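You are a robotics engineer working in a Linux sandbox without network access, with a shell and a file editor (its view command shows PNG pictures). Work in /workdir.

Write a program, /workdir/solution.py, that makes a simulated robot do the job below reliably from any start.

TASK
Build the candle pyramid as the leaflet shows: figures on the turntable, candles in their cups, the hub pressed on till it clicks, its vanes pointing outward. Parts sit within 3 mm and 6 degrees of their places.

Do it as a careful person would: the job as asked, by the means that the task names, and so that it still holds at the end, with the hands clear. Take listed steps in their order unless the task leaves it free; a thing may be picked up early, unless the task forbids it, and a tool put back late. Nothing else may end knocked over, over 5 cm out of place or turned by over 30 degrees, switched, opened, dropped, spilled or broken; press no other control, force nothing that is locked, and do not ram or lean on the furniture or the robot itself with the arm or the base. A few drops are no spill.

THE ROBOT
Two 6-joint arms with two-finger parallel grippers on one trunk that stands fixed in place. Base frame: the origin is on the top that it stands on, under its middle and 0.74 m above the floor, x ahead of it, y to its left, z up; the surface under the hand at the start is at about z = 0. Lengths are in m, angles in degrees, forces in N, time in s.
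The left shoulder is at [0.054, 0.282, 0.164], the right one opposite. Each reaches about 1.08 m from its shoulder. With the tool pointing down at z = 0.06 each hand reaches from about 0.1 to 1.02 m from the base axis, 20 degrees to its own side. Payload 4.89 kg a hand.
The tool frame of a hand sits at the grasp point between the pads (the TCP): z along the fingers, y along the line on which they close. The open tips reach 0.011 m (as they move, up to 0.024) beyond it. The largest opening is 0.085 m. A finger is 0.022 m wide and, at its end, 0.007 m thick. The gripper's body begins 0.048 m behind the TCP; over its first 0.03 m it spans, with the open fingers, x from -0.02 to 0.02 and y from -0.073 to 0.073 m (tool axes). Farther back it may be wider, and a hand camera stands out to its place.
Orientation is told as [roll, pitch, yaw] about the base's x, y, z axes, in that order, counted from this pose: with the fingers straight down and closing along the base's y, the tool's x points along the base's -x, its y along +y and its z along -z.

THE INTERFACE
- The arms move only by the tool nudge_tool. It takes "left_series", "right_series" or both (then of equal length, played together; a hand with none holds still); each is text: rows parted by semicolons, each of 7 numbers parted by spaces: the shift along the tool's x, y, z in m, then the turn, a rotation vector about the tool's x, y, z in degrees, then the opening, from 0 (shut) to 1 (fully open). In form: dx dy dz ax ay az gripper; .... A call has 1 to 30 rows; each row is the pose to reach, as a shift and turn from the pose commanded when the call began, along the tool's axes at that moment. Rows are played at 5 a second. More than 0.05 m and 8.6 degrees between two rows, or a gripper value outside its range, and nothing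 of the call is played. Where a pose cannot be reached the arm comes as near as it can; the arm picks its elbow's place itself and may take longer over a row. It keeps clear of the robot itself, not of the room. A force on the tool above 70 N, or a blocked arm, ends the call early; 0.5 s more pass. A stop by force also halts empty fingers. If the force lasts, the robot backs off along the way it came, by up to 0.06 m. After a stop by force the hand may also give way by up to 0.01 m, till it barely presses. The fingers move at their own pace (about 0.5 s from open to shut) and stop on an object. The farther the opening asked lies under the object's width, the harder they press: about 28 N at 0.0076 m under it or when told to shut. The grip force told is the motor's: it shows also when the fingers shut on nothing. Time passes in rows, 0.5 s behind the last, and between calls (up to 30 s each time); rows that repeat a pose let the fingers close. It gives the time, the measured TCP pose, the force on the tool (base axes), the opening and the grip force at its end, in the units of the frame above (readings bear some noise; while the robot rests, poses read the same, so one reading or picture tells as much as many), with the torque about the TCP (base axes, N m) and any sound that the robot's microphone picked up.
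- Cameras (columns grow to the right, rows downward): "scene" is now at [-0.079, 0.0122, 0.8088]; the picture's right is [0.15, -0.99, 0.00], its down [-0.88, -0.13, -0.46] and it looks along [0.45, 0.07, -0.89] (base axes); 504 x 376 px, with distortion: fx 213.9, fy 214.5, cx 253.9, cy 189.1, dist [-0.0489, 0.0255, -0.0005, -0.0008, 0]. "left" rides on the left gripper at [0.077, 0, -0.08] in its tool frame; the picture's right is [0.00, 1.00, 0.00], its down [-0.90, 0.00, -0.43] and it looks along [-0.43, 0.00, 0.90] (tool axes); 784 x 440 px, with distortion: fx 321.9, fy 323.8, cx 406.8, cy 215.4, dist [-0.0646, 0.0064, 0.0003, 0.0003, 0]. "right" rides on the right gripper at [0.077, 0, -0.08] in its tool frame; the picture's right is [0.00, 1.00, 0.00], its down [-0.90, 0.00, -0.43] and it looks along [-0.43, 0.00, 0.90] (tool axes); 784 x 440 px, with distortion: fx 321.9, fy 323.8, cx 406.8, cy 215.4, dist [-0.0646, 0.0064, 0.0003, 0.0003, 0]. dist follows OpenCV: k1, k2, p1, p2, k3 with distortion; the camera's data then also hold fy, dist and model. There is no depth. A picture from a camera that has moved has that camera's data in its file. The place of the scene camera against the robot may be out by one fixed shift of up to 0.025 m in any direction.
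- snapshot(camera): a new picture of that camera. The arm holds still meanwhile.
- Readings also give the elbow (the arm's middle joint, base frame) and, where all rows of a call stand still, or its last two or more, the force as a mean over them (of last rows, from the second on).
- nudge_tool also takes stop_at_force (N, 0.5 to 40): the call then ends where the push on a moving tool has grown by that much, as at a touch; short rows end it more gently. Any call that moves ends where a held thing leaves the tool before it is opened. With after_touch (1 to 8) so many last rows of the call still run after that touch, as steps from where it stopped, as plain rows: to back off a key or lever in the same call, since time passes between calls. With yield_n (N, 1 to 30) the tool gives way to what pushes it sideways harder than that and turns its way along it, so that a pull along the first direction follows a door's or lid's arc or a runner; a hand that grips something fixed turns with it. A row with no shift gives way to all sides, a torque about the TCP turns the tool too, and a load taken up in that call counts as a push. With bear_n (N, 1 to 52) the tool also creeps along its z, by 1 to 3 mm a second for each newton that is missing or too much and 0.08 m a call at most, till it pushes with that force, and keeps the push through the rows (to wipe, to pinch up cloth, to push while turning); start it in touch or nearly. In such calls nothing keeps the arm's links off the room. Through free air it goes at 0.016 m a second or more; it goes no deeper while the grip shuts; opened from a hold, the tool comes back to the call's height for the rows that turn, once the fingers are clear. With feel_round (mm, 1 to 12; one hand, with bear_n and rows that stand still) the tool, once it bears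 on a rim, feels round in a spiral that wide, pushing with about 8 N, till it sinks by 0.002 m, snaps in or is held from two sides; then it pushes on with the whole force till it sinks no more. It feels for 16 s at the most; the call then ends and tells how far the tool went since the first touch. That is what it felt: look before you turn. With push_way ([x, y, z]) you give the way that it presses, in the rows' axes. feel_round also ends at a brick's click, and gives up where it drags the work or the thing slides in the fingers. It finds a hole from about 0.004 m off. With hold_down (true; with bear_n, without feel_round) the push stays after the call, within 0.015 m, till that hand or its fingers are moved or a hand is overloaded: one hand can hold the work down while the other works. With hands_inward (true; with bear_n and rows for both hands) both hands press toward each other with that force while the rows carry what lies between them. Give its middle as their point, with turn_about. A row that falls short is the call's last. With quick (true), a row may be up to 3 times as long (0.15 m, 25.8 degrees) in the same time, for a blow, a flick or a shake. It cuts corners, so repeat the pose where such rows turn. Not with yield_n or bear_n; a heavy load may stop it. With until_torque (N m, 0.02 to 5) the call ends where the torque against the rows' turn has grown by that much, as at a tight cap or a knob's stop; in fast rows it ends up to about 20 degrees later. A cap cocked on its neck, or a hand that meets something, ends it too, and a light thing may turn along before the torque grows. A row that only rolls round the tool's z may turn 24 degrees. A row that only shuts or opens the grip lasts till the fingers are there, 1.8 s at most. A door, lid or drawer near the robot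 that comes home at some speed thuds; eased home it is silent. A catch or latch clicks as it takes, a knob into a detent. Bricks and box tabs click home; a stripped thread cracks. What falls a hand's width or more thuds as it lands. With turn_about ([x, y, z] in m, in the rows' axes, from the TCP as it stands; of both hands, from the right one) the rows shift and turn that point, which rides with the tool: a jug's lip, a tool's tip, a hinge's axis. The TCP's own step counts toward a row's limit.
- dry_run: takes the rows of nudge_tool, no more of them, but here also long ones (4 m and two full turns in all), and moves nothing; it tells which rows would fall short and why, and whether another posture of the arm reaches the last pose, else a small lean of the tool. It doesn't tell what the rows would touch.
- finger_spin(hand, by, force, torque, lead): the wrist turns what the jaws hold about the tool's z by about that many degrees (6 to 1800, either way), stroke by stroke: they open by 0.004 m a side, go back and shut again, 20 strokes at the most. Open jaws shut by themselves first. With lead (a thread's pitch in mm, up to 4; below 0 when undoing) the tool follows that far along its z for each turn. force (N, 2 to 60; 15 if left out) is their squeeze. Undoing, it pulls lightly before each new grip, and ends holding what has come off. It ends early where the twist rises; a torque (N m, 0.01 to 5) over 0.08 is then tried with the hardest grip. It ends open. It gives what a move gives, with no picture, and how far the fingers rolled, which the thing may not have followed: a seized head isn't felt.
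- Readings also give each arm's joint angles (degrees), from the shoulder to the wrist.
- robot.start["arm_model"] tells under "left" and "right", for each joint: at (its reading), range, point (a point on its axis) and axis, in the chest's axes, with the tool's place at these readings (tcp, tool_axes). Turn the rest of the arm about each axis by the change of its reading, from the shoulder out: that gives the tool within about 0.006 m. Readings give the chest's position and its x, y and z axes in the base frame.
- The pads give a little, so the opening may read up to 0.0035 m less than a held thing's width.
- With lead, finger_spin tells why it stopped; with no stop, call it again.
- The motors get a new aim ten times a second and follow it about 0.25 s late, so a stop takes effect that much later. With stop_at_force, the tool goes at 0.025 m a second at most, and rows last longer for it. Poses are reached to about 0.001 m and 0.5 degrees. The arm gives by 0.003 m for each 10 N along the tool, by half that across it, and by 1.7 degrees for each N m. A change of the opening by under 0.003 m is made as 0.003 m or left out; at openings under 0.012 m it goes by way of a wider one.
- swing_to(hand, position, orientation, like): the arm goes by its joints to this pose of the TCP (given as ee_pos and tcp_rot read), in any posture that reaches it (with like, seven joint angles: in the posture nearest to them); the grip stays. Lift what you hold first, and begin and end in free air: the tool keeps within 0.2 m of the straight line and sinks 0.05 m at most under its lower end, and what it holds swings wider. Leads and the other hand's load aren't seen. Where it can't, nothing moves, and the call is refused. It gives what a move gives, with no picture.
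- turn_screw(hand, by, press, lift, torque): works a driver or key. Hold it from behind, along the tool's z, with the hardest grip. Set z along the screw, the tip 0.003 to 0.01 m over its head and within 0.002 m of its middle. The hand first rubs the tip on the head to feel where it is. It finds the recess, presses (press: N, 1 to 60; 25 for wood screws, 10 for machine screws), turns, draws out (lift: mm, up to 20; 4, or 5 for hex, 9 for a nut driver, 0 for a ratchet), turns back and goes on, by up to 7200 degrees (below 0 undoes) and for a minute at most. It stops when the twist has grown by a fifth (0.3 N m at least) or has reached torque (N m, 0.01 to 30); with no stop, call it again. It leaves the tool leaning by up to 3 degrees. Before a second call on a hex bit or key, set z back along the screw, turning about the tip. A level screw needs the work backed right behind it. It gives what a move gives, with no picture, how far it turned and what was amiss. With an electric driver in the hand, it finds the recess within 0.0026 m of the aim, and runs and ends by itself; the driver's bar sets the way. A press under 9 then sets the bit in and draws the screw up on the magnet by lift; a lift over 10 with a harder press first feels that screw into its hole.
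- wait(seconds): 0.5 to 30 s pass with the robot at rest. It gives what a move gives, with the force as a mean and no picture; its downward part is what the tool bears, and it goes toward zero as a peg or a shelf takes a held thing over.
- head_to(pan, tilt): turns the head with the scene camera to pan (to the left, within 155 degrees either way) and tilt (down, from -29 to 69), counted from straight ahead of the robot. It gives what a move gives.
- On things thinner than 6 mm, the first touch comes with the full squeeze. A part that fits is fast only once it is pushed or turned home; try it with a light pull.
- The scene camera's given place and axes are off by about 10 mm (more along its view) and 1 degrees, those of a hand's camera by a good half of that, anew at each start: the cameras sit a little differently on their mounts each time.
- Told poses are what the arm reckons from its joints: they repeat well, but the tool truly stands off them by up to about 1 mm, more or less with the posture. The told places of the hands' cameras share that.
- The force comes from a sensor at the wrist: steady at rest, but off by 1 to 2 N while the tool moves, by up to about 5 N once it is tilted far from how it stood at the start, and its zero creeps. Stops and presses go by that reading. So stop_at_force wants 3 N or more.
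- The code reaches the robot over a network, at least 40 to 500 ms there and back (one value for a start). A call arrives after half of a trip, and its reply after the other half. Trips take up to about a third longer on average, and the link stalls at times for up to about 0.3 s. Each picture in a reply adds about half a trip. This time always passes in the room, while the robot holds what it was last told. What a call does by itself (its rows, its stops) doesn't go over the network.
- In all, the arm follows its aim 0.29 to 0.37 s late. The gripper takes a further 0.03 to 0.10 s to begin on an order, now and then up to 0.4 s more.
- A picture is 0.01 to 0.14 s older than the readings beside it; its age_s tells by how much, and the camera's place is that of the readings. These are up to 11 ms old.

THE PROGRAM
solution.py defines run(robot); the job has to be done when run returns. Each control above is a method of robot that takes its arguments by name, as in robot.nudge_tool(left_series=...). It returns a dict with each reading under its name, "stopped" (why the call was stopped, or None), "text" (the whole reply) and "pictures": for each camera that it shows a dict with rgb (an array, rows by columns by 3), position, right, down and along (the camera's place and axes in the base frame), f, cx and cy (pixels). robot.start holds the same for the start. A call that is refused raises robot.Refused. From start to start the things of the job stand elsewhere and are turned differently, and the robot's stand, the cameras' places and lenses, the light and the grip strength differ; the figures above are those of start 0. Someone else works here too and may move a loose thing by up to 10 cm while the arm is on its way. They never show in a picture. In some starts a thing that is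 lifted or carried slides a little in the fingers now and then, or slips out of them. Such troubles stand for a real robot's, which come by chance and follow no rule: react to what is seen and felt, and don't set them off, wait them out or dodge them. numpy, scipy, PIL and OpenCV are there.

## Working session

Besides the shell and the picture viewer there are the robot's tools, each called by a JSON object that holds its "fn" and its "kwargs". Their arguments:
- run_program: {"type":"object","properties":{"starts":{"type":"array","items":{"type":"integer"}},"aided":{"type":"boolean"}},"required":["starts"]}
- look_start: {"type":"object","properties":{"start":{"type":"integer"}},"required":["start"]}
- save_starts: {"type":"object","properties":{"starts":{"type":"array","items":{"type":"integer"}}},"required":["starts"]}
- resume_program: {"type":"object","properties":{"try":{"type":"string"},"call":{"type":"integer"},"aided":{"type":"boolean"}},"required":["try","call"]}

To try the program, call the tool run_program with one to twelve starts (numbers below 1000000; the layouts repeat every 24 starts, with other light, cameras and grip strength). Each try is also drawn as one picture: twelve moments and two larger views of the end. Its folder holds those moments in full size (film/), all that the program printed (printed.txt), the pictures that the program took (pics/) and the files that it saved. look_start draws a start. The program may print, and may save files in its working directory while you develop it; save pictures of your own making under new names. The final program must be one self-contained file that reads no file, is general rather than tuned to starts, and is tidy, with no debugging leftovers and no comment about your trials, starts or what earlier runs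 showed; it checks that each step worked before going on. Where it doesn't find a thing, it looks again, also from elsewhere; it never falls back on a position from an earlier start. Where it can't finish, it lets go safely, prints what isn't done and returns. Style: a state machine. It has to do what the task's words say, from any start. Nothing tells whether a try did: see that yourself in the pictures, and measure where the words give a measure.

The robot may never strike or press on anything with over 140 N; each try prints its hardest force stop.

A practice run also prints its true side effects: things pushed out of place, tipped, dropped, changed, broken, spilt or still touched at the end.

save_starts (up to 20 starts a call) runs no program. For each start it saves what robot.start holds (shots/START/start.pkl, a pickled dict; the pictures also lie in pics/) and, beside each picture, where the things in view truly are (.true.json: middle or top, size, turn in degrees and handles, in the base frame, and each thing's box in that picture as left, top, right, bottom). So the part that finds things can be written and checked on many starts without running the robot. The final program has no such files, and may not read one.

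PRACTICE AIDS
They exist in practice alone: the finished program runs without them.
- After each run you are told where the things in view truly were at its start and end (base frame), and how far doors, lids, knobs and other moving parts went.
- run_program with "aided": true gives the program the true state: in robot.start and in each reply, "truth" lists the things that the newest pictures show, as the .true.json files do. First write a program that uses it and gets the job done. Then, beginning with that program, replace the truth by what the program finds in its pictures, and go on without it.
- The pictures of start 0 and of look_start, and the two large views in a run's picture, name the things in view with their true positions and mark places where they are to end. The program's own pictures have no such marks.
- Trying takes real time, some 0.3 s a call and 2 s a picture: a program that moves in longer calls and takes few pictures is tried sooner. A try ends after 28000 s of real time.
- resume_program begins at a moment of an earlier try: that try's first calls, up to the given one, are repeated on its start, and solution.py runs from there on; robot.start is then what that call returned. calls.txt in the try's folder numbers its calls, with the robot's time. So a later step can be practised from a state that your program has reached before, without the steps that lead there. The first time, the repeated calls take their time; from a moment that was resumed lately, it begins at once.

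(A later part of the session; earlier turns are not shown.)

```bash
cd /workdir; cat src/a_geometry.py src/b_shapes.py src/c_vision.py
```

```text
"""Builds the candle pyramid in the order of its leaflet.

The hand cameras are calibrated on the base's sockets. Parts are found by fitting
their outlines to the pictures. One hand carries a part while the other watches it
from the side; the part is lined up in both views, lowered by touch and checked.
Lengths are in metres unless a table says millimetres; poses are 4 x 4 matrices.
"""
import bisect
import collections
import copy
import enum
import functools
import itertools

import cv2
import numpy as np
from scipy.spatial import ConvexHull, cKDTree
from scipy.spatial.transform import Rotation

MM = 0.001
UP = np.array([0.0, 0.0, 1.0])
DICE = np.random.default_rng(0)


# ---------------------------------------------------------------- poses

def shift(x=0.0, y=0.0, z=0.0):
    pose = np.eye(4)
    pose[:3, 3] = x, y, z
    return pose


def turn(axis, degrees):
    pose = np.eye(4)
    i, j = {"x": (1, 2), "y": (2, 0), "z": (0, 1)}[axis]
    c, s = np.cos(np.radians(degrees)), np.sin(np.radians(degrees))
    pose[i, i], pose[i, j], pose[j, i], pose[j, j] = c, -s, s, c
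    return pose


def inverse(pose):
    return np.linalg.inv(pose)


def apply(pose, points):
    """Points (n, 3) carried by one pose or by a stack of poses."""
    return points @ np.swapaxes(pose[..., :3, :3], -1, -2) + pose[..., None, :3, 3]


def point(pose, local):
    return pose[:3, :3] @ local + pose[:3, 3]


def length(vectors):
    return np.sqrt(np.einsum("...i,...i", vectors, vectors))


def unit(vectors):
    return vectors / (length(vectors)[..., None] + 1e-12)


def motion(step, pivot):
    """The motion(s) that turn about a pivot by step[3:] (radians) and shift by step[:3]."""
    step = np.asarray(step, float)
    rotation = Rotation.from_rotvec(step[..., 3:]).as_matrix()
    result = np.zeros(step.shape[:-1] + (4, 4))
    result[..., :3, :3] = rotation
    result[..., :3, 3] = step[..., :3] + pivot - rotation @ pivot
    result[..., 3, 3] = 1.0
    return result


def difference(start, end, local=np.zeros(3)):
    """The step that takes a point of one pose, and its axes, to the other pose."""
    rotation = Rotation.from_matrix(end[:3, :3] @ start[:3, :3].T).as_rotvec()
    return np.r_[point(end, local) - point(start, local), rotation]


def line(start, end, shares):
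    """Poses at these shares of the straight way between two poses."""
    return motion(np.outer(shares, difference(start, end)), start[:3, 3]) @ start


def angle_between(a, b):
    return np.degrees(np.arccos(np.clip(np.sum(unit(a) * unit(b), -1), -1.0, 1.0)))


def heading(pose):
    return np.degrees(np.arctan2(pose[1, 0], pose[0, 0]))


def aligned(pose, goal):
    """The goal's place and z axis, reached from a pose by the least turn."""
    axis = unit(np.cross(pose[:3, 2], goal[:3, 2]))
    swing = axis * np.radians(angle_between(pose[:3, 2], goal[:3, 2]))
    return motion(np.r_[goal[:3, 3] - pose[:3, 3], swing], pose[:3, 3]) @ pose


def spread(reach, step):
    count = int(round(reach / step))
    return np.arange(-count, count + 1) * step


TOOL_DOWN = np.diag([-1.0, 1.0, -1.0, 1.0])
CAMERA_IN_TOOL = shift(0.077, 0.0, -0.08) @ turn("y", -25.5) @ turn("z", 90)


def tool_pose(place, yaw=0.0, pitch=0.0):
    return shift(*place) @ turn("z", yaw) @ turn("y", pitch) @ TOOL_DOWN


def viewing_pose(target, distance, yaw, pitch):
    """The tool pose whose camera has the target in its middle."""
    pose = tool_pose(target, yaw, pitch)
    pose[:3, 3] -= pose[:3, :3] @ point(CAMERA_IN_TOOL, UP * distance)
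    return pose


def shifted(pose, way, *distances):
    return [shift(*way * distance) @ pose for distance in distances]


def backed_off(pose, *distances):
    return shifted(pose, -pose[:3, 2], *distances)


def raised(pose, *heights):
    return shifted(pose, UP, *heights)


def spins(count):
    return [turn("z", 360 * k / count) for k in range(count)]



# ---------------------------------------------------------------- shapes of the parts

def thinned(points, spacing):
    """The first of the points in each cell of a grid."""
    cells = np.floor(points[:, :3] / spacing) @ [1.0, 1e4, 1e8]
    return points[np.unique(cells, return_index=True)[1]]


class Solid:
    """A convex piece of one colour, given by its corners in millimetres."""

    def __init__(self, colour, corners):
        hull = ConvexHull(np.array(corners, float) * MM)
        self.colour = colour
        self.corners = hull.points[hull.vertices]
        self.planes = np.unique(hull.equations.round(6), axis=0)
        self.low, self.high = self.corners.min(0), self.corners.max(0)
        self.middle = (self.low + self.high) / 2
        self.area, self.faces = hull.area, hull.points[hull.simplices]

    def skin(self):
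        """Points all over the surface."""
        spacing = np.clip(np.sqrt(self.area) / 14, 0.005, 0.018)
        count = int(length(self.high - self.low) / spacing) + 2
        shares = np.array([(i, j, count - i - j) for i in range(count + 1) for j in range(count + 1 - i)]) / count
        return thinned(np.r_[self.corners, (shares @ self.faces).reshape(-1, 3)], spacing)

    def distance(self, points):
        result = length(np.maximum(np.abs(points - self.middle) - (self.high - self.low) / 2, 0.0))
        if len(self.planes) > 6:
            near = result < 0.03
            result[near] = np.maximum(result[near], (points[near] @ self.planes[:, :3].T + self.planes[:, 3]).max(1))
        return result

    def crossing(self, origins, rays):
        """How far along each ray it enters the solid; infinite where it misses."""
        depth = origins @ self.planes[:, :3].T + self.planes[:, 3] + 0.15 * MM
        rate = rays @ self.planes[:, :3].T + 1e-12
        enter = np.where(rate < 0, -depth / rate, 0.0).max(1)
        leave = np.where(rate > 0, -depth / rate, np.inf).min(1)
        return np.where((0 < enter) & (enter < leave), enter, np.inf)


def circle(radius, z, x=0.0, y=0.0):
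    count = int(np.clip(2 * radius, 16, 64))
    angles = np.arange(count) * 2 * np.pi / count
    radius *= 1 + (np.pi / count) ** 2 / 4
    return np.c_[x + radius * np.cos(angles), y + radius * np.sin(angles), np.full(count, z)]


def lathe(colour, profile, x=0.0, y=0.0):
    """A turned solid from (height, radius) pairs."""
    return Solid(colour, np.concatenate([circle(radius, z, x, y) for z, radius in profile]))


def drum(colour, radius, low, high, x=0.0, y=0.0):
    return lathe(colour, [(low, radius), (high, radius)], x, y)


def ball(colour, radius, centre, low, high):
    angles = np.linspace(*np.arcsin((np.array([low, high]) - centre) / radius), 8)
    return lathe(colour, zip(centre + radius * np.sin(angles), radius * np.cos(angles)))


def brick(colour, *ranges):
    return Solid(colour, list(itertools.product(*ranges)))


class Kind:
    """What a thing looks like. Its first solid is the one that is looked for first.

    rims are edges on its flat faces, anticlockwise as seen from outside. turns tells in how many
    ways it looks the same about its z axis (0: round). stands are the ways in which it is laid
    out and lies those in which it may come to rest after a fall: (roll, pitch, millimetres up).
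    """

    def __init__(self, name, count, solids, rims=(), turns=0, stands=((0, 0, 0),), lies=(), convincing=0.58):
        self.name, self.count, self.solids, self.turns, self.convincing = name, count, solids, turns, convincing
        self.rims = [np.array(rim) * MM for rim in rims]
        self.corners = np.concatenate([solid.corners for solid in solids])
        self.middle = (self.corners.min(0) + self.corners.max(0)) / 2
        self.radius = length(self.corners - self.middle).max()
        self.stands, self.lies = ([self.resting(*way) for way in ways] for ways in (stands, lies))

    def skin(self):
        return np.concatenate([solid.skin() for solid in self.solids])

    def resting(self, roll, pitch, height):
        pose = turn("y", pitch) @ turn("x", roll)
        return shift(z=height * MM - apply(pose, self.corners)[:, 2].min()) @ pose


CUPS = [(x, y) for x in (55.15, -55.15) for y in (55.15, -55.15)]
SOCKETS = [(72.0, 0.0), (-72.0, 0.0)]
PEGS = [(0.0, -33.0), (0.0, 33.0)]
VANE_HOLE = np.array([[3.6, 3.6, 0], [-3.6, 3.6, 0], [-3.6, -3.6, 0], [3.6, -3.6, 0]]) + [17.5, 0, 24]
BLADE = np.array([[x, side * y, z] for x, y in ((32, 7.6), (91, 19.3), (98, 16.1), (101.7, 9.9))
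                  for side in (-1, 1) for z in (-1, 1)])

BASE = Kind("base", 1,
            [lathe("walnut", [(0, 96), (12, 96), (16, 92)]), drum("brass", 10.1, 16, 34)]
            + [drum("brass", 10.6, 16, 29, *at) for at in CUPS]
            + [drum("wood", 11.1, 16, 32, *at) for at in SOCKETS],
            [circle(radius, 34) for radius in (10.1, 2.8)]
            + [circle(radius, 29, *at) for at in CUPS for radius in (10.6, 6.9)]
            + [circle(radius, 32, *at) for at in SOCKETS for radius in (11.1, 4.8)], turns=2)
TURNTABLE = Kind("turntable", 1,
                 [drum("white", 51.7, 21.5, 27.5), lathe("wood", [(27.5, 6.9), (111, 6.9), (117, 3)]),
                  lathe("steel", [(0, 2), (2, 3), (21.5, 3)]), lathe("steel", [(117, 3), (195, 3), (200, 1.2)])]
                 + [lathe("wood", [(27.5, 2.4), (36.5, 2.4), (38, 1.4)], *at) for at in PEGS],
                 turns=2, stands=[(0, 0, 8), (0, 0, 0), (0, 23.4, 0)], lies=[(0, 106.5, 0)])
SNOWMAN = Kind("snowman", 1,
               [lathe("black", [(35.5, 5.9), (45, 6.45)]), drum("black", 9.4, 34, 35.5), drum("red", 8.75, 18.6, 22),
                ball("snow", 12.5, 9.1, 0, 21), ball("snow", 9.05, 27, 22, 34.5)],
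               turns=1, lies=[(0, 98, 0), (0, 180, 0)], convincing=0.5)
FACE = np.array([(8.4, 3.05, 30), (8.4, -3.05, 30), (10, 0, 27), (12, 0, 27), (12.3, 0, 13), (12.8, 0, 8)]) * MM
FIR = Kind("fir", 1,
           [lathe("green", [(13, 14.3), (15.1, 14.3), (27, 6.7)]), lathe("green", [(27, 11.4), (29, 11.4), (40, 4.9)]),
            lathe("green", [(40, 8.4), (42, 8.4), (56, 0.8)]), drum("wood", 8.9, 0, 13)],
           lies=[(0, 102, 0)])
POST = Kind("post", 2,
            [lathe("wood", [(42, 7), (85, 8), (128, 7)]), drum("wood", 7.9, 16, 30), drum("wood", 7.9, 141, 158),
             lathe("wood", [(30, 7), (36, 8.1), (42, 7)]), lathe("wood", [(128, 7), (134.5, 8.1), (141, 7)]),
             lathe("wood", [(0.3, 4), (1.8, 4.8), (16, 4.8)]), lathe("wood", [(158, 5), (168.2, 5), (170.3, 3.7)])],
            stands=[(0, 0, 8)], lies=[(0, 90, 0)])
CROSSBAR = Kind("crossbar", 1,
                [brick("walnut", (-72, 72), (-9, 9), (0, 12))] + [drum("walnut", 12.7, 0, 12, x) for x in (-72, 0, 72)],
                [circle(radius, 12, x) for x, radius in ((-72, 5.1), (0, 3.3), (72, 5.1))],
                turns=2, lies=[(90, 0, 0)])
CANDLE = Kind("candle", 4, [lathe("red", [(0, 5.3), (2.5, 6.8), (66, 6.8), (72, 2)])],
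              stands=[(0, 0, 8)], lies=[(0, 90, 0)])
HUB = Kind("hub", 1, [drum("red", 25.5, 8, 24), drum("red", 8, 0, 8)],
           [apply(turn("z", 60 * k), VANE_HOLE) for k in range(6)], turns=6, lies=[(0, 90, 0), (0, 180, 0)])
VANE = Kind("vane", 6,
            [Solid("pale wood", apply(turn("x", 31.4), BLADE) + [0, 0, 18]),
             brick("wood", (-4, 42), (-4, 4), (12, 24)), brick("wood", (-3.3, 3.3), (-3.3, 3.3), (0, 12))],
            turns=1, stands=[(-3.5, 16, 0)], lies=[(-38, 17, 0), (-34, 8, 0), (-86, -7, 0), (148, 0, 0)])
BLOCK = Kind("block", 1, [brick("wood", (-40, 40), (-40, 40), (0, 26))], turns=4, convincing=0.5)
LONG_RACK = Kind("long rack", 6, [brick("wood", (-23.5, 23.5), (-28, 28), (0, 24))], turns=2)
VANE_RACK = Kind("vane rack", 6, [brick("wood", (-31.5, 31.5), (-30, 30), (0, 20.5))], turns=2)
LEAFLET = Kind("leaflet", 1, [Solid("white", [(x, y, z) for x, z in ((0, 0), (4, 0), (150, 262), (147, 264))
                                              for y in (-211, 211)])], turns=1, convincing=0.3)
PROP = Kind("leaflet's prop", 1, [Solid("white", [(x, y, z) for x, z in ((0, 0), (195, 0), (115, 200))
                                                  for y in (-211, 211)])])
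MAST = Kind("mast", 1,
            [drum("black", 56, 0, 42), brick("black", (-38, 38), (-38, 38), (42, 89)),
             brick("black", (-130, 72), (-27, 27), (89, 108)), drum("black", 105, 720, 880, -125),
             Solid("black", np.r_[circle(24, 108, -3), circle(35, 730, -150)])])
PALM = Kind("palm", 2, [brick("black", (back, front), (-y, y), (low, high)) for back, front, y, low, high in (
    (-20, 20, 70, -80, -48), (-34, 34, 44, -100, -78), (-55, -30, 18, -125, -82),
    (62, 102, 20, -120, -78), (30, 80, 20, -130, -96))] + [drum("black", 41, -260, -100)])


def finger_tip(width):
    """How far the finger tips stand beyond the grasp point at an opening, both in millimetres."""
    return np.sqrt(57.15 ** 2 - (width / 2 - 5) ** 2) - 33


@functools.lru_cache(None)
def hand_kinds(width):
    """The pads, the finger links and the palm in the tool frame, opened by whole millimetres."""
    half, tip = width / 2, finger_tip(width)
    pads = [(11, half, half + 7.5, tip - 5, tip), (11, half, half + 14, tip - 37, tip - 5)]
    links = [(17, half + 1, half + 32, tip - 54, tip - 37), (19.5, min(half + 3, 12), min(half + 52, 73), -80, tip - 54)]
    return [Kind("fingers", 2, [brick("black", (-x, x), (side * near, side * far), (low, high))
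                                for x, near, far, low, high in bricks for side in (-1, 1)])
            for bricks in (pads, links)] + [PALM]


def nearest_alike(kind, pose, near):
    """Of the poses in which a thing looks as it does at one, the nearest to another."""
    if not kind.turns:
        return aligned(near, pose)
    return max((pose @ spin for spin in spins(kind.turns)), key=lambda each: each[:3, 0] @ near[:3, 0])


class Thing:
    """Something of a known kind at a pose. It moves with its host: the part or the arm that carries it.

    Once it is built in, rest is how it sits on its host when nothing pushes it.
    """

    def __init__(self, kind, pose):
        self.kind, self.local = kind, pose
        self.host = self.rest = None

    @property
    def pose(self):
        return self.host.pose @ self.local if self.host else self.local

    @pose.setter
    def pose(self, pose):
        self.local = inverse(self.host.pose) @ pose if self.host else pose

    def attach(self, host):
        self.host, self.pose = host, self.pose

    def rides_on(self, other):
        return self is other or isinstance(self.host, Thing) and self.host.rides_on(other)

    @property
    def middle(self):
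        return point(self.pose, self.kind.middle)

    @property
    def frame(self):
        """The axes in which its doubt is told."""
        return shift(*self.pose[:3, 3]) @ turn("z", heading(self.pose))


# ---------------------------------------------------------------- vision

# Log red/green, log blue/green and log brightness against the table's: middles and spreads.
COLOURS = {
    "table": ((0.0, 0.0, -0.2), (0.05, 0.06, 0.9)),
< truncated lines 352-542 >
...l

    def equations(self, movers):
        """The rows, misses and weights of the least-squares problem for small motions of the movers."""
        places = apply(self.thing.pose, self.points)
        pixels = self.shot.project(places + np.r_[np.zeros((1, 3)), 1e-5 * np.eye(3)][:, None])
        misses = np.sum((self.found - pixels[0]) * self.normals, 1)
        slopes = np.sum((pixels[1:] - pixels[0]) * self.normals, 2).T / 1e-5
        rows = np.zeros((len(places), len(movers), 6))
        for index, members in enumerate(movers):
            for member in members:
                sign = self.thing.rides_on(member) - (member is self.shot)
                if sign:
                    axes, pivot = member.frame[:3, :3], member.frame[:3, 3]
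                    rows[:, index] = sign * np.c_[slopes @ axes, np.cross(places - pivot, slopes) @ axes]
        return rows.reshape(-1, 6 * len(movers)), misses, np.abs(self.weights)


def doubt(across, up, tilt, spin):
    """How far something may be from where it is believed to be: millimetres and degrees."""
    return np.r_[np.array([across, across, up]) * MM, np.radians([tilt, tilt, spin])]


RESTING = doubt(4, 0.2, 0.2, 5)
TUMBLED = doubt(4, 2, 3, 5)
LEVEL = doubt(30, 0.05, 0.01, 10)
MOUNT_PLAY = doubt(10, 10, 1, 1)


def looseness(thing):
    """The doubt about a part that is being handled. The crossbar cannot roll between the pads."""
    return doubt(3, 3, 3, 3) * [1, 1, 1, 0.02 if thing.kind is CROSSBAR else 1, 1, 1]


class Fit:
    """Moves things and cameras until the outlines lie on the edges in the pictures.

    freedoms are pairs of a list of things or shots that move as one, and their doubt.
    """

    def __init__(self, freedoms):
        self.movers = [members for members, _ in freedoms]
        self.doubts = np.concatenate([doubts for _, doubts in freedoms])
        self.moved = np.zeros(len(self.doubts))

    def solve(self, edges, tolerance):
        rows, misses, weights = map(np.concatenate, zip(*(each.equations(self.movers) for each in edges)))
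        rows, change = rows * self.doubts, np.zeros(len(self.doubts))
        for _ in range(3):
            weighted = rows.T * weights / (1 + ((misses - rows @ change) / tolerance) ** 2)
            change = np.linalg.solve(weighted @ rows + np.eye(len(change)), weighted @ misses - self.moved)
        self.moved += change
        for members, step in zip(self.movers, (change * self.doubts).reshape(-1, 6)):
            for member in members:
                member.pose = member.frame @ motion(step, np.zeros(3)) @ inverse(member.frame) @ member.pose

    def run(self, things, shots, others, reaches=(5, 3, 1.5)):
        for reach in reaches:
            edges = [Edges(shot, thing, others, reach) for shot in shots for thing in things]
            self.solve(edges, reach / 3)
        return edges


def agreement(thing, shots, others, trust=0.0):
    """The share of a thing's visible outline that the pictures bear out; trust where they do not show it."""
    scores = [score for shot in shots for score in Edges(shot, thing, others, 2).agreement]
    return np.mean(scores + [trust] * 10)


def support(thing, shots, others):
    """The points of a thing's outline that the pictures bear out, less a little for each that they do not."""
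    return sum(np.sum(Edges(shot, thing, others, 2).agreement - 0.2) for shot in shots)


def is_gone(thing, shots, others):
    return agreement(thing, shots, others, trust=1.5) < 0.65 * thing.kind.convincing


def probes(kind, pose):
    """For each colour, points of a thing that show it (weights over 0); for the first, also points that do not."""
    dice, table = np.random.default_rng(0), {}
    up = pose[2, :3]
    for solid in kind.solids:
        count = int(np.clip(np.sqrt(solid.area) / 0.006, 4, 16))
        first, second = dice.choice(solid.corners, (2, count))
        inside = 0.2 * solid.middle + 0.8 * (first + dice.random((count, 1)) * (second - first))
        loop = solid.corners[convex_loop(apply(pose, solid.corners)[:, :2])]
        pairs = trace(loop, apply(pose, loop)[:, :2], 0.015, 16)
        beside = pairs[:, 0] + (0.005 + 0.03 * np.sqrt(solid.area)) * unit(np.cross(up, pairs[:, 1] - pairs[:, 0]))
        for other in kind.solids:
            if other.colour == solid.colour:
                beside = beside[np.isinf(other.crossing(beside + up, -up[None]))]
        for points, sign in ((inside, 1.0), (beside, -0.7))[:1 + (solid.colour == kind.solids[0].colour)]:
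            table.setdefault(solid.colour, []).extend(np.r_[at, sign * count / len(points)] for at in points)
    return {colour: np.array(rows) for colour, rows in table.items()}


def resemblance(kind, poses, shots):
    """How well the colours in the pictures go with a thing at each of these poses, from -1 to 1."""
    total, seen = np.zeros(len(poses)), np.zeros(len(poses))
    for colour, rows in probes(kind, poses[0]).items():
        weights = np.float32(rows[:, 3])
        seen += 0.5 * np.abs(weights).sum()
        for some in np.array_split(np.arange(len(poses)), len(poses) // 300 + 1):
            points = np.float32(apply(poses[some], rows[:, :3]))
            for shot in shots:
                like, shown = shot.glance(colour, points)
                total[some] += ((2 * like - 1) * shown) @ weights
                seen[some] += shown @ np.abs(weights)
    return total / seen


def most_alike(thing, steps, pivot, shots, riders=()):
    """Moves a thing by that one of the steps which suits its colours, and those of its riders, best."""
    moves = motion(np.r_[np.zeros((1, 6)), steps], pivot)
    scores = sum(resemblance(each.kind, moves @ each.pose, shots) for each in (thing, *riders))
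    thing.pose = moves[scores.argmax()] @ thing.pose


def level_steps(places, yaws):
    return np.array([[x, y, 0, 0, 0, np.radians(yaw)] for x, y in places for yaw in yaws]).reshape(-1, 6)


def guesses(kind, rest, shots, area, count):
    """The likeliest poses, by colour, of things that rest in this way within an area (low, high)."""
    key = kind.solids[0]
    middle = point(rest, key.middle)
    width = min(cv2.minAreaRect(apply(rest, key.corners)[:, :2].astype(np.float32))[1])
    step = np.clip(width / 5, 0.003, 0.012)
    grid = np.stack(np.meshgrid(*map(np.arange, *area, (step, step)), middle[2]), -1, dtype=np.float32)[:, :, 0]
    like, shown = np.array([shot.glance(key.colour, grid) for shot in shots]).swapaxes(0, 1)
    evidence = cv2.blur((like * shown).sum(0) / (shown.sum(0) + 0.2), (int(0.5 * width / step) | 1,) * 2).ravel()
    upright = abs(rest[2, 2]) > 0.999
    period = 360 if not upright else 360 / kind.turns if kind.turns and kind is not SNOWMAN else 1
    swing = np.clip(np.degrees(1.5 * step / length((apply(rest, kind.corners) - middle)[:, :2]).max()), 6, 15)
    yaws = np.arange(0, period, swing)
    places = grid.reshape(-1, 3)[np.argsort(-evidence)[:min(60000 // len(yaws), np.sum(evidence > 0.35))]] - middle
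    poses = np.tile(motion(level_steps([(0, 0)], yaws), middle) @ rest, (len(places), 1, 1))
    poses[:, :3, 3] += np.repeat(places, len(yaws), 0)
    scores = resemblance(kind, poses, shots) if len(poses) else np.zeros(1)
    for _ in range(count):
        if scores.max() < 0.1:
            return
        thing = Thing(kind, poses[scores.argmax()])
        scores[length(apply(poses, key.middle[None])[:, 0] - point(thing.pose, key.middle)) < max(width, 0.02)] = 0
        finer = level_steps(itertools.product(spread(step, step / 3), repeat=2), spread(swing, swing / 3))
        most_alike(thing, finer, point(thing.pose, key.middle), shots)
        yield thing


def best_agreeing(thing, poses, shots, others):
    """Puts a thing at that one of the poses which suits the edges best."""
    rest = [other for other in others if other is not thing]
    thing.pose = max(poses, key=lambda pose: agreement(Thing(thing.kind, pose), shots, rest))


def find_spin(thing, shots, others):
    """Tells by the edges how a thing whose outline is round is turned about its own axis."""
    step = {BASE: 90, HUB: 6, TURNTABLE: 5}.get(thing.kind)
    if step:
        near = sorted((shot for shot in shots if shot.shows(shot.project(thing.middle))),
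                      key=lambda shot: length(shot.local(thing.middle)))[:3]
        angles = sorted(spread(180 / thing.kind.turns, step)[1:], key=abs)
        best_agreeing(thing, [thing.pose @ turn("z", angle) for angle in angles], near, others)


def find_face(snowman, shots, others, reach, least):
    """Turns the snowman, by up to reach, to where dark spots show his eyes, nose and buttons. Tells whether any do."""
    poses = snowman.pose @ np.array([turn("z", angle) for angle in spread(reach, 1)])
    marks, scores = apply(poses, FACE).reshape(-1, 3), np.zeros(len(poses))
    for shot in shots:
        pixels = shot.project(marks)
        ring = circle(2.3, 0)[:, :2] * MM * shot.lens[0] / length(shot.local(snowman.middle))
        blue = np.log(sample(shot.image[..., 2], pixels[:, None] + np.r_[[(0, 0)], ring]).clip(0) + 100)
        darker = np.percentile(blue[:, 1:], 30, axis=1) - blue[:, 0]
        seen = shot.shows(pixels) & ~hidden(shot.pose[:3, 3], marks, others + shot.hands)
        scores += (darker.clip(0, 1.5) * seen).reshape(len(poses), -1).sum(1)
    if scores.max() > least:
        snowman.pose = poses[scores.argmax()]
    return scores.max() > least


def settle(thing, shots, others, doubts, reaches=(5, 3, 1.5)):
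    """Fits one thing to the pictures, and tells how well it agrees with them."""
    Fit([([thing], doubts)]).run([thing], shots, others, reaches)
    return agreement(thing, shots, others)


def find_slid(thing, tool, shots, others):
    """Moves a held thing to where it has slid or swung between the pads, if clearly more edges speak for that."""
    others = [other for other in others if other is not thing]
    slides = np.array(list(itertools.product(spread(0.012, 0.002), spread(0.02, 0.002), spread(0.8, 0.06))))
    steps = np.c_[slides[:, :2] @ tool[:3, [0, 2]].T, np.outer(slides[:, 2] ** 3 + slides[:, 2] / 5, tool[:3, 1])]
    poses = motion(steps, tool[:3, 3]) @ thing.pose
    scores = sum(Edges(shot, thing, others, 3).contrast(poses) for shot in shots)
    best, share = 1.05 * support(thing, shots, others), agreement(thing, shots, others)
    for _ in range(4):
        trial = Thing(thing.kind, poses[scores.argmax()])
        scores[length((slides - slides[scores.argmax()]) / [0.004, 0.004, 0.3]) < 1] = 0
        Fit([([trial], looseness(thing))]).run([trial], shots, others, (6, 4, 2.5, 1.5))
        if (score := support(trial, shots, others)) > best and agreement(trial, shots, others) > share:
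            thing.pose, best = trial.pose, score


def overlap(thing, other):
    middle = apply(inverse(other.pose) @ thing.pose, thing.kind.solids[0].middle[None])
    return min(solid.distance(middle)[0] for solid in other.kind.solids) < (5 if thing.kind is other.kind else 1) * MM


def is_borne(thing, others):
    """Whether a thing touches the table or another thing."""
    skin = apply(thing.pose, thing.kind.skin)
    gaps = [solid.distance(apply(inverse(other.pose), skin)).min() for other in others for solid in other.kind.solids]
    return abs(min([skin[:, 2].min(), *gaps])) < 0.003


def tumbled(thing, shots):
    """A copy of a thing, lifted and tipped as its colours suggest."""
    thing = Thing(thing.kind, thing.pose)
    for size in (1.0, 0.6, 0.3):
        most_alike(thing, DICE.normal(size=(1500, 6)) * doubt(5, 6, 12, 8) * size, thing.middle, shots)
    return thing


def search(kind, shots, area, others, count=1, fallen=False):
    """Up to so many things of one kind that the pictures show in an area, besides the known ones.

    A fallen thing may lie on its side, on top of something or against it.
    """
    found, rests, doubts = [], kind.stands, RESTING
    if fallen:
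        rests, doubts = [each for rest in kind.stands + kind.lies for each in raised(rest, 0.0, 0.02)], TUMBLED
    reaches = [reach for reach in (20, 13, 9) if reach < 170 * kind.radius] + [6, 4, 3]
    for toned_down, spare in ((True, 2), (False, 2), (True, 8), (False, 16))[:2 if fallen else 4]:
        fresh = [shot.without(others + found, kind) for shot in shots] if toned_down else shots
        things = [thing for rest in rests for thing in guesses(kind, rest, fresh, area, kind.count + spare)]
        things += [tumbled(thing, fresh) for thing in things if fallen]
        scores = [settle(thing, shots, others + found, doubts, reaches) for thing in things]
        for score, thing in sorted(zip(scores, things), key=lambda find: -find[0] - (fallen and is_borne(find[1], others))):
            if score > 0.6 * kind.convincing and not any(overlap(thing, other) for other in others + found):
                find_spin(thing, shots, others)
                if settle(thing, shots, others + found, doubts, (2, 1.5)) > kind.convincing:
                    found.append(thing)
                if len(found) == count:
                    return found
    return found


def calibrate(views, area):
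    """The base, and how each camera truly sits, from pictures of the base: a list for each camera."""
    edges = []
    for shot in sum(views, []):
        for base in guesses(BASE, shift(), [shot], area, 1):
            settle(base, [shot], [], doubt(10, 15, 1.5, 10), (6, 4, 3))
            find_spin(base, [shot], [])
            if settle(base, [shot], [], doubt(10, 15, 1.5, 10)) > 0.65:
                edges.append(Edges(shot, base, [], 2))
    if any(sum(each.shot in shots for each in edges) < 3 for shots in views):
        return None
    base = Thing(BASE, edges[0].thing.pose)
    base.pose = aligned(base.pose, shift(*base.pose[:2, 3]))
    for each in edges:
        if each.thing.pose[:, 0] @ base.pose[:, 0] < 0:
            each.points = apply(turn("z", 180), each.points)
        each.thing = base
    fit = Fit([([base], LEVEL)] + [(shots, MOUNT_PLAY) for shots in views])
    for tolerance in (30, 10):
        fit.solve(edges, tolerance)
    fit.run([base], [each.shot for each in edges], [], (3, 2, 1.5))
    return base


def refine_mounts(views, things):
    """Calibrates the cameras more finely, on all the things whose shapes are well known."""
    marks = [thing for thing in things if thing.kind is not LEAFLET]
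    freedoms = [([thing], LEVEL if thing.kind is BASE else doubt(4, 0.3, 0.5, 5)) for thing in marks]
    Fit(freedoms + [(shots, MOUNT_PLAY) for shots in views]).run(marks, sum(views, []), things, (3, 2, 1.5))


def table_area(shots):
    """The nearest right and the farthest left corner of the table."""
    grid = np.stack(np.meshgrid(np.arange(-0.2, 1.1, 0.005), np.arange(-1.0, 1.0, 0.005), 0.0), -1)[:, :, 0]
    votes = sum(np.prod(shot.glance("table", grid), 0) > 0.5 for shot in shots)
    top = cv2.morphologyEx((votes > 0).astype(np.uint8), cv2.MORPH_OPEN, np.ones((7, 7)))
    return np.percentile(grid[top > 0, :2], (0.5, 99.5), axis=0)
```

```bash
cd /workdir; sed -n 1,200p src/c_vision.py
```

```text
# ---------------------------------------------------------------- vision

# Log red/green, log blue/green and log brightness against the table's: middles and spreads.
COLOURS = {
    "table": ((0.0, 0.0, -0.2), (0.05, 0.06, 0.9)),
    "white": ((0.09, 0.08, 0.0), (0.07, 0.08, 0.9)),
    "snow": ((0.08, 0.07, -0.5), (0.08, 0.09, 1.4)),
    "steel": ((0.07, 0.05, -0.3), (0.1, 0.12, 1.2)),
    "black": ((0.07, 0.1, -1.6), (0.12, 0.12, 0.9)),
    "wood": ((0.3, -0.22, -0.35), (0.14, 0.16, 1.0)),
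    "pale wood": ((0.235, -0.155, 0.0), (0.055, 0.08, 0.8)),
    "walnut": ((0.31, -0.11, -1.0), (0.14, 0.13, 0.8)),
    "brass": ((0.35, -0.8, -0.4), (0.3, 0.45, 1.5)),
    "red": ((1.0, 0.05, -1.2), (0.62, 0.25, 1.3)),
    "green": ((-0.31, -0.17, -1.0), (0.2, 0.17, 0.9)),
}


def tints(rgb):
    logs = np.log(rgb + 6.0)
    return np.stack([logs[..., 0] - logs[..., 1], logs[..., 2] - logs[..., 1], logs[..., 1]], -1)


def table_tint(rgb):
    """The colour of the table, which fills the greenest part of a picture from above."""
    pixels = tints(rgb[rgb[..., 1] > 60].astype(np.float32))
    greenness = pixels[:, 0] + pixels[:, 1]
    return np.median(pixels[greenness < np.percentile(greenness, 40)], 0)


def camera_pose(picture):
    pose = shift(*picture["position"])
    left, _, right = np.linalg.svd(np.array([picture["right"], picture["down"], picture["along"]]).T)
    pose[:3, :3] = left @ right
    return pose


def sample(image, pixels, method=cv2.INTER_CUBIC):
    return cv2.remap(image, pixels.astype(np.float32), None, method, borderMode=cv2.BORDER_REPLICATE)


def convex_loop(flat):
    return cv2.convexHull(np.ascontiguousarray(flat, np.float32), clockwise=True, returnPoints=False).ravel()


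def trace(loop, flat, spacing, most):
    """Points of a closed loop, evenly spaced in its flat picture, each with a second point just ahead."""
    ends = np.r_[0.0, np.cumsum(length(np.roll(flat, -1, 0) - flat))]
    count = int(np.clip(ends[-1] / spacing, 6, most))
    places = np.interp((np.arange(count) + 0.5) / count * ends[-1], ends, np.arange(len(ends)))
    index = np.minimum(places.astype(int), len(loop) - 1)
    sides = (np.roll(loop, -1, 0) - loop)[index]
    points = loop[index] + (places - index)[:, None] * sides
    return np.stack([points, points + 1e-4 * unit(sides)], 1)


class Shot:
    """One picture of a hand camera, and the hands as they stood when it was taken."""

    def __init__(self, picture, mount, table, hands):
        self.told = camera_pose(picture)
        self.pose = self.told @ mount
        self.hands = hands
        self.lens = [float(value) for value in (*map(picture.get, ("f", "fy", "cx", "cy")), *picture["dist"])]
        smooth = cv2.GaussianBlur(picture["rgb"].astype(np.float32), (0, 0), 0.7)
        self.image = (16 * (2.0 * smooth - smooth.mean(2, keepdims=True))).astype(np.int16)
        self.size = np.array(smooth.shape[1::-1])
        colours = tints(smooth) - table
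        self.likeness = {name: np.uint8(255 / (1 + length((colours - np.float32(middle)) / np.float32(width)) ** 4))
                         for name, (middle, width) in COLOURS.items()}
        dark = (self.likeness["black"] > 100).astype(np.uint8)
        self.open_view = np.pad(1 - cv2.dilate(cv2.erode(dark, np.ones((23, 23))), np.ones((31, 31)))[1:-1, 1:-1], 1)

    @property
    def frame(self):
        return self.pose

    def local(self, points):
        return (points - self.pose[:3, 3]) @ self.pose[:3, :3]

    def columns_and_rows(self, points):
        view = inverse(self.pose).astype(points.dtype)
        x, y, z = (view[:3, :3] @ points.reshape(-1, 3).T + view[:3, 3:]).reshape((3,) + points.shape[:-1])
        z = np.maximum(z, 0.002)
        x, y = x / z, y / z
        fx, fy, cx, cy, k1, k2, p1, p2, k3 = self.lens
        r = x * x + y * y
        gain = 1 + r * (k1 + r * (k2 + r * k3)) + 2 * (p1 * y + p2 * x)
        return (x * gain + p2 * r) * fx + cx, (y * gain + p1 * r) * fy + cy

    def project(self, points):
        return np.stack(self.columns_and_rows(points), -1)

    def shows(self, pixels):
        return ((pixels > 3) & (pixels < self.size - 4)).all(-1)

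    def glance(self, colour, points):
        """How like a colour the picture is at these points, and whether it shows them."""
        column, row = (np.int32(at.clip(0, size - 1) + 0.5)
                       for at, size in zip(self.columns_and_rows(points), self.size.tolist()))
        index = row * self.size[0] + column
        return self.likeness[colour].take(index) / np.float32(255), self.open_view.take(index)

    def without(self, things, kind):
        """The same picture with the colours of a kind toned down where known things show them."""
        result = copy.copy(self)
        result.likeness = {solid.colour: self.likeness[solid.colour].copy() for solid in kind.solids}
        for thing in things:
            for loop, colour in self.loops(thing):
                if colour in result.likeness:
                    corners = np.rint(self.project(apply(thing.pose, loop)).clip(-5000, 5000)).astype(np.int32)
                    cv2.fillPoly(result.likeness[colour], [corners], 90)
        return result

    def loops(self, thing, rims=()):
        """The outlines of a thing's solids and the rims that face the camera, with their colours."""
        eye = point(inverse(thing.pose), self.pose[:3, 3])
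        for solid in thing.kind.solids:
            local = self.local(apply(thing.pose, solid.corners))
            if local[:, 2].min() > 0.02:
                yield solid.corners[convex_loop(local[:, :2] / local[:, 2:])], solid.colour
        for rim in rims:
            if unit(np.cross(rim[1] - rim[0], rim[2] - rim[1])) @ unit(eye - rim[0]) > 0.2:
                yield rim, ""


def hidden(eyes, points, things):
    """Which points cannot be seen from an eye because of these things."""
    result = np.zeros(len(points), bool)
    rays = points - eyes
    for thing in things:
        share = np.clip(np.sum((thing.middle - eyes) * rays, -1) / np.sum(rays * rays, -1), 0.0, 1.0)
        near = ~result & (length(eyes + share[:, None] * rays - thing.middle) < thing.kind.radius)
        if near.any():
            origins, local = apply(inverse(thing.pose), (points - rays)[near]), rays[near] @ thing.pose[:3, :3]
            result[near] = np.min([solid.crossing(origins, local) for solid in thing.kind.solids], 0) < 1
    return result


class Edges:
    """The edges that one picture shows along the outline of a thing."""

    def __init__(self, shot, thing, others, reach):
        self.shot, self.thing = shot, thing
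        self.points, self.normals, self.colours = self._outline(others, thing.kind.rims if reach < 3 else ())
        self.found, self.weights, self.agreement = np.zeros((0, 2)), np.zeros(0), np.zeros(0)
        if len(self.points):
            self._search(self.colours, reach)

    def _outline(self, others, rims):
        shot, pose = self.shot, self.thing.pose
        traces = [(trace(loop, shot.project(apply(pose, loop)).clip(-500, 1300), 2.5, 160), colour)
                  for loop, colour in shot.loops(self.thing, rims)]
        pairs = np.concatenate([pairs for pairs, _ in traces] + [np.zeros((0, 2, 3))])
        colours = np.array([colour for pairs, colour in traces for _ in pairs], str)
        points, pixels = pairs[:, 0], shot.project(apply(pose, pairs))
        eye = point(inverse(pose), shot.pose[:3, 3])
        keep = shot.shows(pixels[:, 0])
        for solid in self.thing.kind.solids:
            keep &= solid.crossing(eye, points - eye) > np.where(colours == solid.colour, 9.0, 1.0)
        blockers = [other for other in list(others) + shot.hands if other is not self.thing]
        keep[keep] = ~hidden(shot.pose[:3, 3], apply(pose, points[keep]), blockers)
        normals = unit(pixels[:, 1] - pixels[:, 0]) @ np.array([[0.0, 1.0], [-1.0, 0.0]])
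        return points[keep], normals[keep], colours[keep]

    def _search(self, colours, reach):
        pixels = self.shot.project(apply(self.thing.pose, self.points))
        steps = spread(reach + 2, 0.5)
        lines = pixels[:, None] + steps[:, None] * self.normals[:, None]
        slope = length(np.gradient(sample(self.shot.image, lines) / 16, 0.5, axis=1))
        like = np.ones(slope.shape)
        for colour in set(colours) - {""}:
            like[colours == colour] = sample(self.shot.likeness[colour], lines[colours == colour]) / 255
        before, peak, after, inner, outer = slope[:, 3:-5], slope[:, 4:-4], slope[:, 5:-3], like[:, :-8], like[:, 8:]
        steps = steps[4:-4]
        strength = np.clip((peak - 3) / 12, 0, 1) * (peak >= before) * (peak >= after)
        merit = strength * np.sqrt(peak) * (0.3 + inner) * (1.6 - outer) / (1 + (steps / reach) ** 2)
        best = np.arange(len(pixels)), merit.argmax(1)
        bend = np.minimum(before[best] - 2 * peak[best] + after[best], -1e-6)
        offsets = steps[best[1]] + np.clip(0.25 * (before[best] - after[best]) / bend, -0.5, 0.5)
        self.found = pixels + offsets[:, None] * self.normals
        self.weights = strength[best] * (0.3 + 0.7 * inner[best])
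        self.agreement = np.minimum(2 * strength[best], 1) * np.minimum(2 * inner[best], 1) / (1 + (offsets / 1.2) ** 4)

    def contrast(self, poses):
        """How well the outline would part the thing's colours from what lies around, at each of these poses."""
        shot, total = self.shot, np.zeros(len(poses))
        reach = 0.0013 * shot.lens[0] / length(shot.local(self.thing.middle))
        for colour in set(self.colours):
            some = np.flatnonzero(self.colours == colour)[::len(self.points) // 80 + 1]
            pixels = shot.project(np.float32(apply(poses, self.points[some])))
            sides = [np.float32(pixels + side * reach * self.normals[some]) for side in (-1, 1)]
            inner, outer = (sample(shot.likeness[colour], side, cv2.INTER_NEAREST) / 255 for side in sides)
            step = np.subtract(*(sample(shot.image, side, cv2.INTER_NEAREST) / np.float32(16) for side in sides))
            total += np.sum(np.minimum(length(step) / 30, 1) * inner * (1.6 - outer), 1)
        return total

    def equations(self, movers):
        """The rows, misses and weights of the least-squares problem for small motions of the movers."""
        places = apply(self.thing.pose, self.points)
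```

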